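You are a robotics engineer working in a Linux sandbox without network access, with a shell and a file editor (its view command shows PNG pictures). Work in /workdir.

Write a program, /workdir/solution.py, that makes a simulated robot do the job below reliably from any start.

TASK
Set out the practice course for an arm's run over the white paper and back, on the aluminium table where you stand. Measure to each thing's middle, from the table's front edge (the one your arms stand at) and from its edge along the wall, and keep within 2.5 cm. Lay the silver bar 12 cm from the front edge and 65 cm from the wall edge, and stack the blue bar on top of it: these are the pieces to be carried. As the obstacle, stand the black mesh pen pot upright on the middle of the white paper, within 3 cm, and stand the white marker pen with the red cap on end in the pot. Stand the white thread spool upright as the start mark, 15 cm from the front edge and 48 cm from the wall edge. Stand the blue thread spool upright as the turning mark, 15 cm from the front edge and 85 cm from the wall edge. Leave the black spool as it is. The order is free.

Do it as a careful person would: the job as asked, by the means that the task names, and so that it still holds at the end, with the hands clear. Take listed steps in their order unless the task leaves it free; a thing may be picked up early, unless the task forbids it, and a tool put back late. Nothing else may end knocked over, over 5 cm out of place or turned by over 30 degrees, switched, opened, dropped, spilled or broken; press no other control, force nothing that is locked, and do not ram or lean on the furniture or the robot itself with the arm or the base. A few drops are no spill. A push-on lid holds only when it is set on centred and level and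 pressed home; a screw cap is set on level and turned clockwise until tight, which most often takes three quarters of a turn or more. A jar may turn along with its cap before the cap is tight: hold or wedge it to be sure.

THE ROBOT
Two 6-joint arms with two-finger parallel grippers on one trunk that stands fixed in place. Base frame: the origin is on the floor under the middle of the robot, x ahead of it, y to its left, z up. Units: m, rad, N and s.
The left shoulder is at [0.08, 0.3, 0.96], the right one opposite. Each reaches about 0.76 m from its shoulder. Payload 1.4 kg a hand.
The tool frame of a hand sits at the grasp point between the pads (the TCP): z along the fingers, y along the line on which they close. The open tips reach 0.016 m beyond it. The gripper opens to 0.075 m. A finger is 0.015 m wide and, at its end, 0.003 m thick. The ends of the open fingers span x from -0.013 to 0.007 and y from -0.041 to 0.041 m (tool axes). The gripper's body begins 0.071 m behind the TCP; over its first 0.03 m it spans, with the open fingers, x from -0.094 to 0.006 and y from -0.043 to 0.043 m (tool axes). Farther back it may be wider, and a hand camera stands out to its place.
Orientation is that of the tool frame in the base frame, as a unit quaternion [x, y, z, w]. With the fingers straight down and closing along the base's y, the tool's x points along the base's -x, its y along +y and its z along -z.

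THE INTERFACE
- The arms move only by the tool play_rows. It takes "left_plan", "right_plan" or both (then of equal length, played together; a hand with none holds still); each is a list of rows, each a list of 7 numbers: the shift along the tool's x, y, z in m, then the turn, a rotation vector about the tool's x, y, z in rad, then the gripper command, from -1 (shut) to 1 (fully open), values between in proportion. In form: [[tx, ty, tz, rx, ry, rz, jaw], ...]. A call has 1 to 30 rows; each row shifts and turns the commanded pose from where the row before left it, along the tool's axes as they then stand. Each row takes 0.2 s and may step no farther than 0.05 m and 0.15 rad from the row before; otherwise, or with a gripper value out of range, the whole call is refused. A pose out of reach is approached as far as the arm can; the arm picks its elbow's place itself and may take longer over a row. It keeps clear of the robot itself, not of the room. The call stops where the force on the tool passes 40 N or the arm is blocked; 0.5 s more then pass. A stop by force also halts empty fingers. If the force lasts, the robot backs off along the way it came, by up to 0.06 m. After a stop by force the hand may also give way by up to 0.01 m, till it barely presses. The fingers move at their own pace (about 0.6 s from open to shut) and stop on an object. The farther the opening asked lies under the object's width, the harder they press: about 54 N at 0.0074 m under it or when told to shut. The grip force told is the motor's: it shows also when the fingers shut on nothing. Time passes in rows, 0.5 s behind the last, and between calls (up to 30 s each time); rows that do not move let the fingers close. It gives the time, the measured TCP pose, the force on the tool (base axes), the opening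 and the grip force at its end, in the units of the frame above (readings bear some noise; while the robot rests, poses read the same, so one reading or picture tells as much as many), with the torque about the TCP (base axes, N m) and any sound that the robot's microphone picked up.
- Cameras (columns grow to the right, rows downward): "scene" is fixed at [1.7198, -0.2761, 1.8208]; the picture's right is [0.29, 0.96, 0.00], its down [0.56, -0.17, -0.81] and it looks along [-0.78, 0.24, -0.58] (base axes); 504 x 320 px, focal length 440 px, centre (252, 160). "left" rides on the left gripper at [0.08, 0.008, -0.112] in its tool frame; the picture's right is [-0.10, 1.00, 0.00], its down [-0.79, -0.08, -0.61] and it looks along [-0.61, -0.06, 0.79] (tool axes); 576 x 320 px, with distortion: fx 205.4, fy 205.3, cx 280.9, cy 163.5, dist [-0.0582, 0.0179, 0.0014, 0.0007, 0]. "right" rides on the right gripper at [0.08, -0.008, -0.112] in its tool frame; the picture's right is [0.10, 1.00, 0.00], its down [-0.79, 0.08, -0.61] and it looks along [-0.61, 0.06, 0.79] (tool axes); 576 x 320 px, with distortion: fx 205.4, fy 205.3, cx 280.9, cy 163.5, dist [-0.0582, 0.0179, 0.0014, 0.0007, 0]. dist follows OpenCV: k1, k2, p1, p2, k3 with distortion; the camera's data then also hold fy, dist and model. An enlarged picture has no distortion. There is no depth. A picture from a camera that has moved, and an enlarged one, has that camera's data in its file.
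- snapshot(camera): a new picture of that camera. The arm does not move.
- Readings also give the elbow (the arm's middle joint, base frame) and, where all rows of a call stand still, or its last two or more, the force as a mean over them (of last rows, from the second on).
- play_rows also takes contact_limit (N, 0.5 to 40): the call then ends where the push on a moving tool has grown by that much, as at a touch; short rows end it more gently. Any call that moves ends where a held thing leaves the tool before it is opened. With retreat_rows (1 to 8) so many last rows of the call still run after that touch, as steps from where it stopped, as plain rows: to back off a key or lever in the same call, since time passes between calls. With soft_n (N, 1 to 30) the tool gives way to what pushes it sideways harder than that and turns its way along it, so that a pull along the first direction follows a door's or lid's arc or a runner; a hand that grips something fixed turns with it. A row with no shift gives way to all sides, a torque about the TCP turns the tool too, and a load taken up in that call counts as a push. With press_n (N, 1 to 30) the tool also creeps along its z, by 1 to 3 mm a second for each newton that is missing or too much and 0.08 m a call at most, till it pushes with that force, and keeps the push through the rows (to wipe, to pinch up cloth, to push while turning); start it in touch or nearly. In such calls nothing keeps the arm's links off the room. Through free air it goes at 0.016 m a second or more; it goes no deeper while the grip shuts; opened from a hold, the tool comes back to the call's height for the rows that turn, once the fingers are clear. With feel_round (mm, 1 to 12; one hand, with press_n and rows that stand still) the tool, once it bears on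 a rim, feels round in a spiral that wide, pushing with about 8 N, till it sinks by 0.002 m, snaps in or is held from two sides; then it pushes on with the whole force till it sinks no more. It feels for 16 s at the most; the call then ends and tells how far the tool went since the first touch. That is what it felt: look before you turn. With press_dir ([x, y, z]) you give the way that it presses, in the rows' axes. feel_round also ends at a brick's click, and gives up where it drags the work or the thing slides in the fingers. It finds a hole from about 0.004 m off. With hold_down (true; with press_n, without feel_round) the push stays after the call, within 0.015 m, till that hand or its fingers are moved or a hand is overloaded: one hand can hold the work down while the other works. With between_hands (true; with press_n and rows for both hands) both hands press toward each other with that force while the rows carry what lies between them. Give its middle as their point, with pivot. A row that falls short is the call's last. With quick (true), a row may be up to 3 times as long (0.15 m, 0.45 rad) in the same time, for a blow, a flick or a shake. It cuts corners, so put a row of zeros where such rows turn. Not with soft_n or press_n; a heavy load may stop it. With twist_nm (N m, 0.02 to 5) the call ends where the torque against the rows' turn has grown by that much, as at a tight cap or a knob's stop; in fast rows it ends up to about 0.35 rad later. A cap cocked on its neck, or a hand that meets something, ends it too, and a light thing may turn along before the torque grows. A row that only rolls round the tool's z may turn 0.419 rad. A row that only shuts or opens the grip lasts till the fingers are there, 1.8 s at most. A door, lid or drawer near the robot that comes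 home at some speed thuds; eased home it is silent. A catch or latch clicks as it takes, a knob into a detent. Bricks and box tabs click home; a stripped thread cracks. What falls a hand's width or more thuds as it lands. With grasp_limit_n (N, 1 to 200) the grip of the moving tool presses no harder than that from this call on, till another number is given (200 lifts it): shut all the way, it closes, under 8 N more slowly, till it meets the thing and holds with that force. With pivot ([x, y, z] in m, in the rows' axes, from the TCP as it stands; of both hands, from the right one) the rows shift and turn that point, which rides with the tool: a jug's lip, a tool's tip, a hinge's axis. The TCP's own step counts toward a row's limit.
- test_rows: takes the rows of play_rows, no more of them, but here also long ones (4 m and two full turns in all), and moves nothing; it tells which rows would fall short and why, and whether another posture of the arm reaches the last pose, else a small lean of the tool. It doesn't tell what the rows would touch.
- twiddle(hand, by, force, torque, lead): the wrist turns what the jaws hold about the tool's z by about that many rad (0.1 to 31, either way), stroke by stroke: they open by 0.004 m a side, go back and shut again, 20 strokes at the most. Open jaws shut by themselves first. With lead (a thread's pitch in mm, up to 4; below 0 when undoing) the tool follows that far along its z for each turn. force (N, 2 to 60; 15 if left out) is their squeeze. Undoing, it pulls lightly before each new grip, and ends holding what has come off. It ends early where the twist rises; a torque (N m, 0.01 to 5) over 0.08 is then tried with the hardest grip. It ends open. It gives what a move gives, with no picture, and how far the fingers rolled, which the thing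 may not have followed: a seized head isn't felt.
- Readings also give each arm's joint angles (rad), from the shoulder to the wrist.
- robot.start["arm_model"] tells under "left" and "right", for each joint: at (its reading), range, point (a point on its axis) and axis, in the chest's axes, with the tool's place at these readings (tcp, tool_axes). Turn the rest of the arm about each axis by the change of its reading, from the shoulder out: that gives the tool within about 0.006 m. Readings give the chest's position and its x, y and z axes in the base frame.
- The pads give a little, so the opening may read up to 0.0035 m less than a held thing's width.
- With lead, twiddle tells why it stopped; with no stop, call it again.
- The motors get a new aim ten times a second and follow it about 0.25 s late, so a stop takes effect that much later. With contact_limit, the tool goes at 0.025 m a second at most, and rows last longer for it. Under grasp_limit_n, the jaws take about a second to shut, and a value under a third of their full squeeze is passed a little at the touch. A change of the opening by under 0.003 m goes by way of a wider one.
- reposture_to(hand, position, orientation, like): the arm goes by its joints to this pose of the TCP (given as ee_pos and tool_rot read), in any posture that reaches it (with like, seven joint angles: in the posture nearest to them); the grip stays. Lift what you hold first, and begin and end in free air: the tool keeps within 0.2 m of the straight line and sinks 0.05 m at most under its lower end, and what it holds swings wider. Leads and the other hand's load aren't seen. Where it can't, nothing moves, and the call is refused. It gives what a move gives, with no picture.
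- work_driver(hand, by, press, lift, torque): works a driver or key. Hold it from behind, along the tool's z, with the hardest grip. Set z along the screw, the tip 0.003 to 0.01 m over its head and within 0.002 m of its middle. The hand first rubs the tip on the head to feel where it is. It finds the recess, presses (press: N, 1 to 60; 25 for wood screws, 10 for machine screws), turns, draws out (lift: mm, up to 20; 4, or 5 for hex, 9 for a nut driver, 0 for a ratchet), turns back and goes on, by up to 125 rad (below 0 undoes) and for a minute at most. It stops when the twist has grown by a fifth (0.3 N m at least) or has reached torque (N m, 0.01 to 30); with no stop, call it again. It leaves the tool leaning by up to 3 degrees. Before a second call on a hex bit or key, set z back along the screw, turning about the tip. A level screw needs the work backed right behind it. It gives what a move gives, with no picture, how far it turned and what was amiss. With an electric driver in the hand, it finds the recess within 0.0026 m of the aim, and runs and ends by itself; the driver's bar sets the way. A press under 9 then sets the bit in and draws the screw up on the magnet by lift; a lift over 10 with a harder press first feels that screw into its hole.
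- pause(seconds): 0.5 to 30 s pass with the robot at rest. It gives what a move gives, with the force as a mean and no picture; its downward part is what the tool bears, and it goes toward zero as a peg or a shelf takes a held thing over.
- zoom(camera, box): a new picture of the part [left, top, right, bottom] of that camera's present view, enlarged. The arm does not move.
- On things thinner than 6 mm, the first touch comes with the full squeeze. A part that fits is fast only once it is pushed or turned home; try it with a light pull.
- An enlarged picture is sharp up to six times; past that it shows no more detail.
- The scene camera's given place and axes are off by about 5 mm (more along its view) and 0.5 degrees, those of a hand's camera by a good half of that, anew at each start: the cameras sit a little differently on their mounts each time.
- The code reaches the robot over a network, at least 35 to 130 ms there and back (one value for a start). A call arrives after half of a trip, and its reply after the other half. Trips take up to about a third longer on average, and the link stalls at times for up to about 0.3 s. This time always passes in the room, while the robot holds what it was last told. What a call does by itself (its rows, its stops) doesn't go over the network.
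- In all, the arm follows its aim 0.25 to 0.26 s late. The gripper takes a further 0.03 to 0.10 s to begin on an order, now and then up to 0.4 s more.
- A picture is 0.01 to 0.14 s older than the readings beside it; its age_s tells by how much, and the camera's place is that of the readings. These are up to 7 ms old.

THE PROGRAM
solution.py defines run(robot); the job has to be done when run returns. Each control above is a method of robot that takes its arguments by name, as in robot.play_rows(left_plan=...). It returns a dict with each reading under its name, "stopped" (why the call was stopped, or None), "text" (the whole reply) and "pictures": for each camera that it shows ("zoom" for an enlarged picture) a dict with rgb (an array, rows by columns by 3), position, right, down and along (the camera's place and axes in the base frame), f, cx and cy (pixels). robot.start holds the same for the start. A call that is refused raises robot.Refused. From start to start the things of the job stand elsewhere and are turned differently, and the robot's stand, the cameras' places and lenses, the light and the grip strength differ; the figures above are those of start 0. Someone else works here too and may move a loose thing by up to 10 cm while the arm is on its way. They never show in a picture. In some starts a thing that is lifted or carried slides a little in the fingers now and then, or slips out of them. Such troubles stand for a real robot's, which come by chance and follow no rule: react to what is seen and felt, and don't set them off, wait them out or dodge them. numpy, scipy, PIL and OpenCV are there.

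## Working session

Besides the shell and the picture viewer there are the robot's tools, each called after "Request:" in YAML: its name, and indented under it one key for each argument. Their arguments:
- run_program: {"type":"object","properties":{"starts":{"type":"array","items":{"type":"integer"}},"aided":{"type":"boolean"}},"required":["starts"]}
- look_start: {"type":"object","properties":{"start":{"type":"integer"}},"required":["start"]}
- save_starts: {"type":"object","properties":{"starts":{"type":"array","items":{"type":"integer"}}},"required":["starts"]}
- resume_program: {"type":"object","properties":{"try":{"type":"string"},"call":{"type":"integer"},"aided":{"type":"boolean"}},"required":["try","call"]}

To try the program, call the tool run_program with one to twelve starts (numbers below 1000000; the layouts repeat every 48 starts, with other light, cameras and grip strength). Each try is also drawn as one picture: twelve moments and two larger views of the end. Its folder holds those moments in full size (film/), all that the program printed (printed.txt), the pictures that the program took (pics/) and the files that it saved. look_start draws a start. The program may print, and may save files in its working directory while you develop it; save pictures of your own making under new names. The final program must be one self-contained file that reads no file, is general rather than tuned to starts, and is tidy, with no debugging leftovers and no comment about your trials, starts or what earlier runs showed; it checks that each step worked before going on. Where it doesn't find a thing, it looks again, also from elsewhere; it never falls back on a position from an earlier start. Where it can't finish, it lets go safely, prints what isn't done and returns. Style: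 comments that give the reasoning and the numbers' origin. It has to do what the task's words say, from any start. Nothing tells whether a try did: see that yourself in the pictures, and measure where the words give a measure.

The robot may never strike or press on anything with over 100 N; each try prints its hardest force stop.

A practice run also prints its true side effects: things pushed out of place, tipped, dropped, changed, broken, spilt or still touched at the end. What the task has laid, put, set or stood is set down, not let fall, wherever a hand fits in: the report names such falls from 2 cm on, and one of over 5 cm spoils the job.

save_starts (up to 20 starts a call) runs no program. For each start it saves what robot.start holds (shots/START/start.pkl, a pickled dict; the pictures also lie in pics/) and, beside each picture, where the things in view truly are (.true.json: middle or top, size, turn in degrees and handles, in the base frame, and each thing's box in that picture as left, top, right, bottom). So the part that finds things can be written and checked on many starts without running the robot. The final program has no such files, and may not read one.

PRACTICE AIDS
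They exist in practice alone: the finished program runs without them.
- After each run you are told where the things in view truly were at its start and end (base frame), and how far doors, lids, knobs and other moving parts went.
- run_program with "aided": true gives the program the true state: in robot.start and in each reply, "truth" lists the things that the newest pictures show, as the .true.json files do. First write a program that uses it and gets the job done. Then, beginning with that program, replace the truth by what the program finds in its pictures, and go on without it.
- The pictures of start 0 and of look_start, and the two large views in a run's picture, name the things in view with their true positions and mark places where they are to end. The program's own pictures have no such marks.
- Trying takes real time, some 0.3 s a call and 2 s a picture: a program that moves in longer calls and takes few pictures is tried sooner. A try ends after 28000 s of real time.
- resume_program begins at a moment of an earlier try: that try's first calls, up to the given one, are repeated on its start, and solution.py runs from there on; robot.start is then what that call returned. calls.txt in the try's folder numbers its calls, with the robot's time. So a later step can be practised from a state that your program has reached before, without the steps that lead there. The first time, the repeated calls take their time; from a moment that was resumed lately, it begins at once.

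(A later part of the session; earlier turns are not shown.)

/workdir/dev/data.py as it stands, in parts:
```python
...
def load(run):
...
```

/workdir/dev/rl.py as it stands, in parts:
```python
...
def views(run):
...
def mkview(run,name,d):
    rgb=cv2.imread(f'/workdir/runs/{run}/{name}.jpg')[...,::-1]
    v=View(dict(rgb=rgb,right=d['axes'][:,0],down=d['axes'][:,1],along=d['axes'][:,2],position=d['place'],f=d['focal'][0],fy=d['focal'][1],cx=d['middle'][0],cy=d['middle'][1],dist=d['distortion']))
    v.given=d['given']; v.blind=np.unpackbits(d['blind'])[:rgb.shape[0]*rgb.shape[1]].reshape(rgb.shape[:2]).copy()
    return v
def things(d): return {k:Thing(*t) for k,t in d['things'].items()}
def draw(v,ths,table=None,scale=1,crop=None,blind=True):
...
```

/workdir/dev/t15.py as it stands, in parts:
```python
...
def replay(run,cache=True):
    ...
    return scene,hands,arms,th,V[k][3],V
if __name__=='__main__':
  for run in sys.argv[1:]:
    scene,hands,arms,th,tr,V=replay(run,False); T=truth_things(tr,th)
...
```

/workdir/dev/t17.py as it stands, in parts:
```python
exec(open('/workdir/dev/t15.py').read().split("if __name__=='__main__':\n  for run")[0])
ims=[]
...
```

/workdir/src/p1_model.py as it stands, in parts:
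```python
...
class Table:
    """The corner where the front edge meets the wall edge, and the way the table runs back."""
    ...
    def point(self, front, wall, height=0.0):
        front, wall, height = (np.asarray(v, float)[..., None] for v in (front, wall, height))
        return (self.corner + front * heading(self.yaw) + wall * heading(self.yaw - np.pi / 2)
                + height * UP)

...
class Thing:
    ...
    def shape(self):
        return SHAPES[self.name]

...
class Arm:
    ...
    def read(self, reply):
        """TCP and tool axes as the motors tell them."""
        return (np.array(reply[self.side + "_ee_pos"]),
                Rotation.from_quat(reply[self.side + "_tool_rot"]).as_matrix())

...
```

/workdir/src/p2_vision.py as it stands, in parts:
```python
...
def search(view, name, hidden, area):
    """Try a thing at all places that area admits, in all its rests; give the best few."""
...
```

```bash
cd /workdir && tail -22 runs/010_start8/dbg.txt | cut -c1-210; python3 - <<'E'
import pickle
L=pickle.load(open('runs/010_start8/log.pkl','rb'))
for x in [x for x in L if x[1]=='play_rows'][-14:]: print(x[0],x[3]['left_joint angles'],x[3]['right_joint angles'],x[3]['stopped'],[l for l in x[3]['text'].split('\n') if ':' not in l[:22]][:2])
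import numpy as np
print(pickle.load(open('shots/0/start.pkl','rb'))['arm_model']['left']['range'])
E
```

```text
  #87 l go [0.432 0.082 0.898] y-0 t50 err(ahead,side,up)[ 4.  -1.7 -3.3] [-0.   1.2] F[ 4.4 -2.7 -2.3] w24.8 g59  
  #88 l go [0.432 0.082 0.898] y-0 t50 err(ahead,side,up)[-0.5  1.1 -0.6] [0.1 0.6] F[-1.4  1.3 -2.5] w24.8 g59  
  #89 PEEK above off(ahead,side,up) [-0.1  7.9  4.1] {'yaw': -91.0, 'tilt': 1, 'foot_top_z': [0.881, 0.907]}
  #90 l go [0.432 0.082 0.866] y-0 t50 err(ahead,side,up)[ 0.7 -1.2 10.4] [-0.3  0.4] F[-1.1 -1.  -0.5] w24.8 g59  CL
  #91 l go [0.432 0.082 0.866] y-0 t50 err(ahead,side,up)[ 0.5 -1.3  1. ] [-0.   0.3] F[-0.3 -0.4  1.2] w24.8 g60  CL
  #92 PEEK lowered off(ahead,side,up) [-0.1  7.3  3.5] {'yaw': -91.0, 'tilt': 0, 'foot_top_z': [0.85, 0.876]}
  #93 l fingers 0.075 -> w75.4 grip 0.1 z0.8688 F[-2.6  2.5 -0.3]
  #94 l go [0.402 0.079 0.937] y-0 t51 err(ahead,side,up)[ 1.3 -0.1 -7. ] [ 0.  -0.3] F[ 2.9 -1.5 -1.1] w75.4 g0  
  #95 l go [0.403 0.079 1.04 ] y-0 t51 err(ahead,side,up)[-0.8 -0.3  2.4] [-0.1  0.5] F[ 0.   2.  -3.2] w75.4 g0  
  #96 l go [0.168 0.468 1.03 ] y57 t15 err(ahead,side,up)[-4.3  1.3  2.5] [0.6 0.2] F[-2.1 -2.  -3. ] w75.4 g0  
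#105 MAP 2s paper(0.352,0.633) black s(0.287,0.243) blue sp(0.135,1.035) blue ba(0.298,0.370,71) marker(0.127,0.559,157) white s(0.087,0.762) pot(0.289,0.917) silver (0.123,0.650,179) 
#105 MOVE 0s left blue ba(0.298,0.370,71) -> blue ba(0.123,0.650,179,top) tilt 55/55 way 2 h5
  #106 l go [0.6   0.328 0.942] y71 t55 err(ahead,side,up)[-1.6  2.2 -5.7] [-0.3 -0.8] F[12.1 -2.6  1. ] w75.4 g0  
Trying again: no longer where it was: blue bar
  #117 PEEK lowered off(ahead,side,up) [ 42.6   5.  -61.3] {'yaw': -19.0, 'tilt': 0, 'foot_top_z': [0.85, 0.875]}
  #118 l fingers 0.075 -> w75.4 grip 0.1 z0.9345 F[10.8 -1.4  2. ]
  #119 l go [0.588 0.295 1.001] y71 t54 err(ahead,side,up)[  9.    8.8 -14.3] [-0.1  0.3] F[ 7.  -2.3  1.5] w75.4 g0  
  #120 l go [0.588 0.295 1.001] y71 t54 err(ahead,side,up)[-1.  15.9 -4.2] [-0.4  0.6] F[-10.9   4.8  -3.4] w75.4 g0  
  #121 l go [0.588 0.295 1.001] y71 t54 err(ahead,side,up)[-1.  18.1 -4.2] [-0.6  0.4] F[-9.6  4.2 -4.2] w75.4 g0  
  #122 l go [0.588 0.295 1.001] y71 t54 err(ahead,side,up)[ -1.3  17.6 -10.2] [-0.2  0.3] F[ 6.5 -2.5  2.3] w75.4 g0  
Stopped: the left arm stays 0.020 m off its aim
Not in place: blue bar, white spool, pot, blue spool, marker
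87 [0.668, 0.269, 0.0, 2.093, 0.084, 2.121, 0.408] [-0.974, -0.311, 0.0, 1.881, 1.312, 1.578, 0.009] None ["left joints allow a turn about the tool's z of: [2.443, -1.571]"]
88 [0.667, 0.248, 0.0, 2.096, 0.113, 2.119, 0.419] [-0.974, -0.311, 0.0, 1.881, 1.312, 1.578, 0.009] None ["left joints allow a turn about the tool's z of: [2.618, -1.571]"]
90 [0.665, 0.297, 0.0, 2.133, 0.024, 2.107, 0.421] [-0.974, -0.311, 0.0, 1.881, 1.312, 1.578, 0.009] None ["left joints allow a turn about the tool's z of: [2.618, -1.571]"]
91 [0.667, 0.321, 0.0, 2.143, -0.007, 2.107, 0.422] [-0.974, -0.311, 0.0, 1.881, 1.312, 1.578, 0.009] None ["left joints allow a turn about the tool's z of: [2.618, -1.571]"]
93 [0.665, 0.321, 0.0, 2.143, -0.019, 2.108, 0.426] [-0.974, -0.311, 0.0, 1.881, 1.312, 1.578, 0.009] None ["left joints allow a turn about the tool's z of: [2.618, -1.571]"]
94 [0.73, 0.127, 0.0, 2.091, 0.265, 2.159, 0.473] [-0.974, -0.311, 0.0, 1.881, 1.312, 1.578, 0.009] None ["left joints allow a turn about the tool's z of: [2.618, -1.571]"]
95 [0.731, 0.045, 0.0, 1.726, 0.705, 2.161, 0.473] [-0.974, -0.311, 0.0, 1.881, 1.312, 1.578, 0.009] None ["left joints allow a turn about the tool's z of: [2.618, -1.571]"]
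96 [-1.019, -0.314, 0.0, 1.864, 1.401, 1.607, -0.052] [-0.974, -0.311, 0.0, 1.881, 1.312, 1.578, 0.009] None ["left joints allow a turn about the tool's z of: [2.094, -2.269]"]
106 [0.141, 1.047, 0.0, 0.6, 1.342, 2.541, 1.218] [-0.974, -0.311, 0.0, 1.88, 1.312, 1.578, 0.009] None ["left joints allow a turn about the tool's z of: [0.175, -0.698]"]
118 [0.141, 1.051, 0.0, 0.6, 1.335, 2.541, 1.218] [-0.974, -0.311, 0.0, 1.88, 1.312, 1.578, 0.009] None ["left joints allow a turn about the tool's z of: [0.175, -0.698]"]
119 [0.188, 1.035, 0.0, 0.415, 1.562, 2.552, 1.292] [-0.974, -0.311, 0.0, 1.88, 1.312, 1.578, 0.009] None ['left hand out of reach, approached as far as the arm can: row 7 (row 7: joint 4 at its end (1 is at the shoulder); short by 0.01 m and 0.0 rad)', "left joints allow a turn about the tool's z of: [0.0, -0.698]"]
120 [0.208, 0.929, 0.0, 0.576, 1.504, 2.553, 1.307] [-0.974, -0.311, 0.0, 1.88, 1.312, 1.578, 0.009] None ["left joints allow a turn about the tool's z of: [0.0, -0.698]"]
121 [0.208, 0.929, 0.0, 0.578, 1.515, 2.553, 1.307] [-0.974, -0.311, 0.0, 1.88, 1.312, 1.578, 0.009] None ['left hand out of reach, approached as far as the arm can: row 1 (row 1: joint 4 at its end (1 is at the shoulder); short by 0.003 m and 0.035 rad)', "left joints allow a turn about the tool's z of: [0.0, -0.698]"]
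122 [0.208, 0.956, 0.0, 0.546, 1.539, 2.555, 1.323] [-0.974, -0.311, 0.0, 1.88, 1.312, 1.578, 0.009] None ["left joints allow a turn about the tool's z of: [0.0, -0.698]"]
[[-2.58309, 3.01942], [-1.53589, 2.05949], [0.0, 0.0], [0.03491, 3.05433], [-1.53589, 1.53589], [0.03491, 3.10669], [-2.05949, 2.05949]]
```

```bash
cd /workdir && sed -n 225,246p runs/010_start2/dbg.txt | cut -c1-200; cd dev; cat > t18.py <<'E'
exec(open('/workdir/dev/rl.py').read())
run=sys.argv[1]; ims=[]
for n,name,d,tr in views(run):
    if name in sys.argv[2:]:
        v=mkview(run,name,d); im=draw(v,things(d).values(),None,1)
        ims.append(cv2.resize(im,(int(im.shape[1]*420/im.shape[0]),420)))
cv2.imwrite('/tmp/x.png',np.hstack(ims))
E
ls ../runs/010_start2/*.jpg | tail -22 | xargs -n1 basename | tr '\n' ' '; python3 t18.py 010_start2 v371_scene v409_scene
```

```text
#371 MOVE 35s left white s(0.149,0.481) -> white s(0.090,0.270) tilt 20/20 way 1 h3
  #372 l go [0.495 0.255 0.981] y-6 t20 err(ahead,side,up)[-1.4  2.7  4.5] [0.6 0.6] F[-6.5  0.6 -3.3] w74.7 g0  
  #382 aim corr [-0.2 -2.1  0. ] 0.0
  #383 l go [0.503 0.252 0.937] y-6 t20 err(ahead,side,up)[ 1.2 -0.4  4.7] [-0.4  0.6] F[1.5 0.7 2.2] w74.7 g0  
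  #384 l go [0.503 0.252 0.937] y-6 t20 err(ahead,side,up)[-0.1 -0.6 -1.2] [-0.4 -0.2] F[-2.2  0.6 -0.4] w74.7 g0  
  #385 l go [0.508 0.251 0.907] y-6 t20 err(ahead,side,up)[ 0.2 -1.1  0.8] [-0.1 -0.4] F[-4.3  0.5  1. ] w74.7 g0  
  #386 l fingers 0.000 -> w54.7 grip 57.9 z0.9070 F[-0.2  0.   1.5]
  #387 PEEK gripped off(ahead,side,up) [ 0.1  5.  -0. ] {'yaw': -170.0, 'tilt': 0, 'foot_top_z': [0.85, 0.941]}
  #388 l go [0.508 0.253 0.935] y-6 t20 err(ahead,side,up)[ -5.5  -0.7 -14.6] [ 0.2 -2.1] F[-2.1 -0.1 -3.1] w54.7 g59  
  #389 l go [0.508 0.253 0.935] y-6 t20 err(ahead,side,up)[-1.7 -0.8 -5.1] [-0.3 -0.8] F[ 1.8  0.4 -3.7] w54.7 g58  
  #390 l go [0.45  0.464 0.935] y23 t20 err(ahead,side,up)[ 1.4 -2.8  7.6] [-0.2  1.2] F[-3.8 -3.  -2.7] w54.7 g58  
  #391 l go [0.45  0.464 0.935] y23 t20 err(ahead,side,up)[ 1.4 -1.1  3.6] [-0.   0.8] F[1.  0.5 0.1] w54.7 g58  
  #392 l go [0.45  0.464 0.935] y23 t20 err(ahead,side,up)[ 0.1  0.1 -0.5] [ 0.  -0.1] F[-1.5 -1.7 -0.1] w54.7 g58  
  #393 PEEK above off(ahead,side,up) [ 1.   6.8 -0.5] {'yaw': -142.0, 'tilt': 1, 'foot_top_z': [0.876, 0.968]}
  #394 l go [0.45  0.464 0.903] y23 t20 err(ahead,side,up)[0.7 0.9 4.6] [-0.  -0.1] F[2.1 0.9 3.4] w54.7 g58  CL
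  #395 PEEK lowered off(ahead,side,up) [ 0.9  7.  -0.6] {'yaw': -142.0, 'tilt': 1, 'foot_top_z': [0.85, 0.941]}
  #396 l fingers 0.075 -> w74.8 grip 0.0 z0.9079 F[ 0.1 -0.6  0.6]
  #397 l go [0.438 0.46  0.982] y23 t20 err(ahead,side,up)[  0.5   0.4 -14.2] [ 0.1 -0.5] F[-0.3 -0.4 -2. ] w74.8 g0  
  #398 l go [0.438 0.46  0.982] y23 t20 err(ahead,side,up)[-0.2 -0.7  2.4] [-0.  -0.4] F[ 0.7  0.3 -2.3] w74.8 g0  
  #399 l go [0.438 0.459 1.04 ] y23 t19 err(ahead,side,up)[-2.2  0.2  7.1] [0.  1.4] F[-8.5 -5.1 -6.3] w74.8 g0  
  #400 l go [0.168 0.468 1.03 ] y57 t15 err(ahead,side,up)[4.3 0.4 0.9] [ 0.2 -0.1] F[2.7 1.4 2.4] w74.8 g0  
#409 MAP 3s black s(0.288,0.245) blue sp(0.150,0.850) blue ba(0.124,0.660,179,top) white s(0.088,0.267) pot(0.275,0.602) silver (0.121,0.656,180) paper(0.264,0.607) marker(-0.003,0.224,87) 
v371_scene.jpg v381_scene.jpg v382_left.jpg v387_left.jpg v393_left.jpg v395_left.jpg v409_scene.jpg v419_scene.jpg v420_left.jpg v421_left.jpg v434_scene.jpg v444_scene.jpg v445_left.jpg v451_left.jpg v456_left.jpg v458_left.jpg v472_scene.jpg v474_left.jpg v476_left.jpg v478_left.jpg v480_left.jpg v482_left.jpg 
```

View /tmp/x.png

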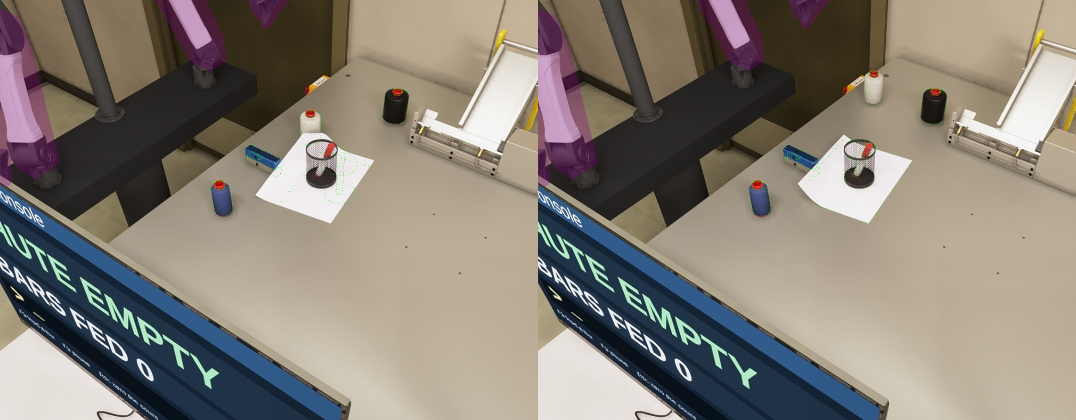

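```bash
cd /workdir && python3 - <<'E'
import glob,re,numpy as np
np.set_printoptions(precision=0,suppress=True,linewidth=200)
for f in sorted(glob.glob('runs/010_*/dbg.txt')):
    cur=None
    for l in open(f):
        if 'MOVE' in l: cur=l.split('MOVE')[1].split('(')[0].split(None,2)[2]+' '+l.split('tilt')[1].split()[0]; P={}
        m=re.search(r'PEEK (\w+) off\S+ \[(.*?)\] (.*)',l)
        if m:
            P[m[1]]=np.array(m[2].split(),float),eval(m[3])
            if m[1]=='above' and 'gripped' in P:
                d=P['above'][0]-P['gripped'][0]
                if 'marker' in cur or abs(d).max()>5 or P['above'][1]['tilt']>6: print(f[9:-8],cur,'slide',d,'tilt',P['gripped'][1]['tilt'],P['above'][1]['tilt'])
        if 'Trying' in l: print(f[9:-8],cur,'    ',l.strip()[14:90])
E
```

```text
start0 marker 10/10 slide [-1.  8.  0.] tilt 3 2
start1 marker 0/0 slide [ 6. -1. -1.] tilt 1 3
start1 white s 30/30 slide [-1. -2.  5.] tilt 0 1
start1 pot 65/65 slide [  6. -12.  -2.] tilt 1 4
start1 marker 50/50 slide [ 0. -1.  0.] tilt 1 1
start1 marker 10/90 slide [-6.  2.  4.] tilt 0 80
start10 silver  50/50 slide [ 2.  7. -4.] tilt 0 1
start10 blue ba 45/45 slide [ 2. 12. -6.] tilt 0 2
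start10 marker 10/10 slide [ 1.  1. -0.] tilt 2 2
start10 white s 25/25 slide [  6. -11.   2.] tilt 0 1
start10 marker 10/90 slide [ 5.  5. -9.] tilt 0 80
start11 pot 65/65 slide [ 9. -3.  1.] tilt 2 7
start12 marker 5/5 slide [ 11. -13.   1.] tilt 2 2
start12 silver  45/45 slide [ 0.  6. -3.] tilt 0 0
start12 white s 15/15 slide [  0.  -8. -22.] tilt 0 2
start12 pot 55/55 slide [ 0. -7. -1.] tilt 2 2
start12 marker 10/90 slide [-2. -2. -6.] tilt 179 99
start12 blue ba 30/30 slide [-6. -6. -2.] tilt 2 2
start12 blue ba 40/40      no longer where it was: blue bar
start12 blue ba 10/10      the left arm was stopped: stopped in row 3 (left hand): the held thing left 
start12 blue ba 10/10 slide [-0.  7. -1.] tilt 0 1
start2 marker 5/5 slide [-1.  3.  1.] tilt 1 1
start2 marker 15/95 slide [1. 1. 1.] tilt 0 80
start2 marker 10/90      no longer where it was: marker
start3 marker 10/10 slide [-3.  0. -1.] tilt 16 15
start3 pot 65/65      no longer where it was: pot
start3 marker 15/95 slide [-10.   3.   1.] tilt 18 80
start4 blue ba 45/45      the left arm was stopped: stopped in row 2 (left hand): the held thing left 
start4 marker 15/15 slide [-0.  2.  0.] tilt 1 1
start4 white s 40/40      no longer where it was: white spool
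start4 marker 15/95 slide [-3. -1. -2.] tilt 0 79
start6 blue ba 40/40 slide [ -4. -10.   1.] tilt 0 0
start6 marker 40/40 slide [-8. 12.  1.] tilt 2 2
start6 white s 35/35 slide [-5.  7.  5.] tilt 0 1
start6 pot 55/55 slide [ 6.  2. -6.] tilt 0 6
start6 marker 15/95 slide [-6.  3.  3.] tilt 0 80
start7 blue sp 15/15 slide [ 0. -6.  0.] tilt 0 0
start7 marker 10/10 slide [ 4. -6.  1.] tilt 2 2
start8 silver  50/50      no longer where it was: silver bar
start8 silver  50/50 slide [ 5. -9.  5.] tilt 0 1
start8 blue ba 55/55      no longer where it was: blue bar
start9 white s 25/25 slide [-2.  6.  5.] tilt 0 1
start9 marker 15/95      the left arm was stopped: stopped in row 2 (left hand): the held thing left 
start9 marker 20/20 slide [-2. -2.  0.] tilt 54 55
start9 marker 15/95 slide [-7.  1.  4.] tilt 55 84
```

```bash
cd /workdir && python3 - <<'E'
import re,glob,numpy as np
# how well does the arm follow a further downward step in free air, once it has moved down?
R=[]
for f in sorted(glob.glob('runs/010_*/dbg.txt')):
    prev=None
    for l in open(f):
        m=re.search(r' go \[(.*?)\].*?up\)\[(.*?)\]',l)
        if not m: prev=None; continue
        g=np.array(m[1].split(),float); e=float(m[2].split()[2]); z=g[2]*1000+e
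        if prev and 'CL' not in l and prev[2]>3 and np.linalg.norm(g[:2]-prev[0][:2])<.002:
            cmd=prev[1]-g[2]*1000
            if 4<cmd<14 and g[2]>.885: R.append((cmd,prev[1]-z))
        prev=(g,z,(prev[1]-z) if prev else 0)
R=np.array(R); print(len(R)); print(R[np.argsort(R[:,1])][:14].round(1).tolist())
E
cd dev; cat > /tmp/e.py <<'E'
exec(open('/workdir/dev/t15.py').read().split("if __name__=='__main__':\n  for run")[0])
ims=[]
for run in ['010_start4','010_start11']:
    scene,hands,arms,th,tr,V=replay(run); top=tr['table']['top']; tb=Table(np.array([top[0]-.5095,top[1]+.598,.85]),0.)
    ims.append(cv2.resize(draw(scene,[],tb,6,(tb.point(0,.45),200),False),(400,400))); ims.append(cv2.resize(draw(scene,[],tb,6,(tb.point(0.03,.04),200),False),(400,400)))
cv2.imwrite('/tmp/x.png',np.hstack(ims))
E
python3 /tmp/e.py
```

```text
11
[[4.8, 0.0], [5.6, 3.5], [7.7, 3.6], [7.9, 6.8], [4.9, 7.0], [4.1, 8.3], [7.1, 8.3], [6.1, 8.7], [6.8, 9.5], [4.7, 9.7], [10.3, 12.1]]
```

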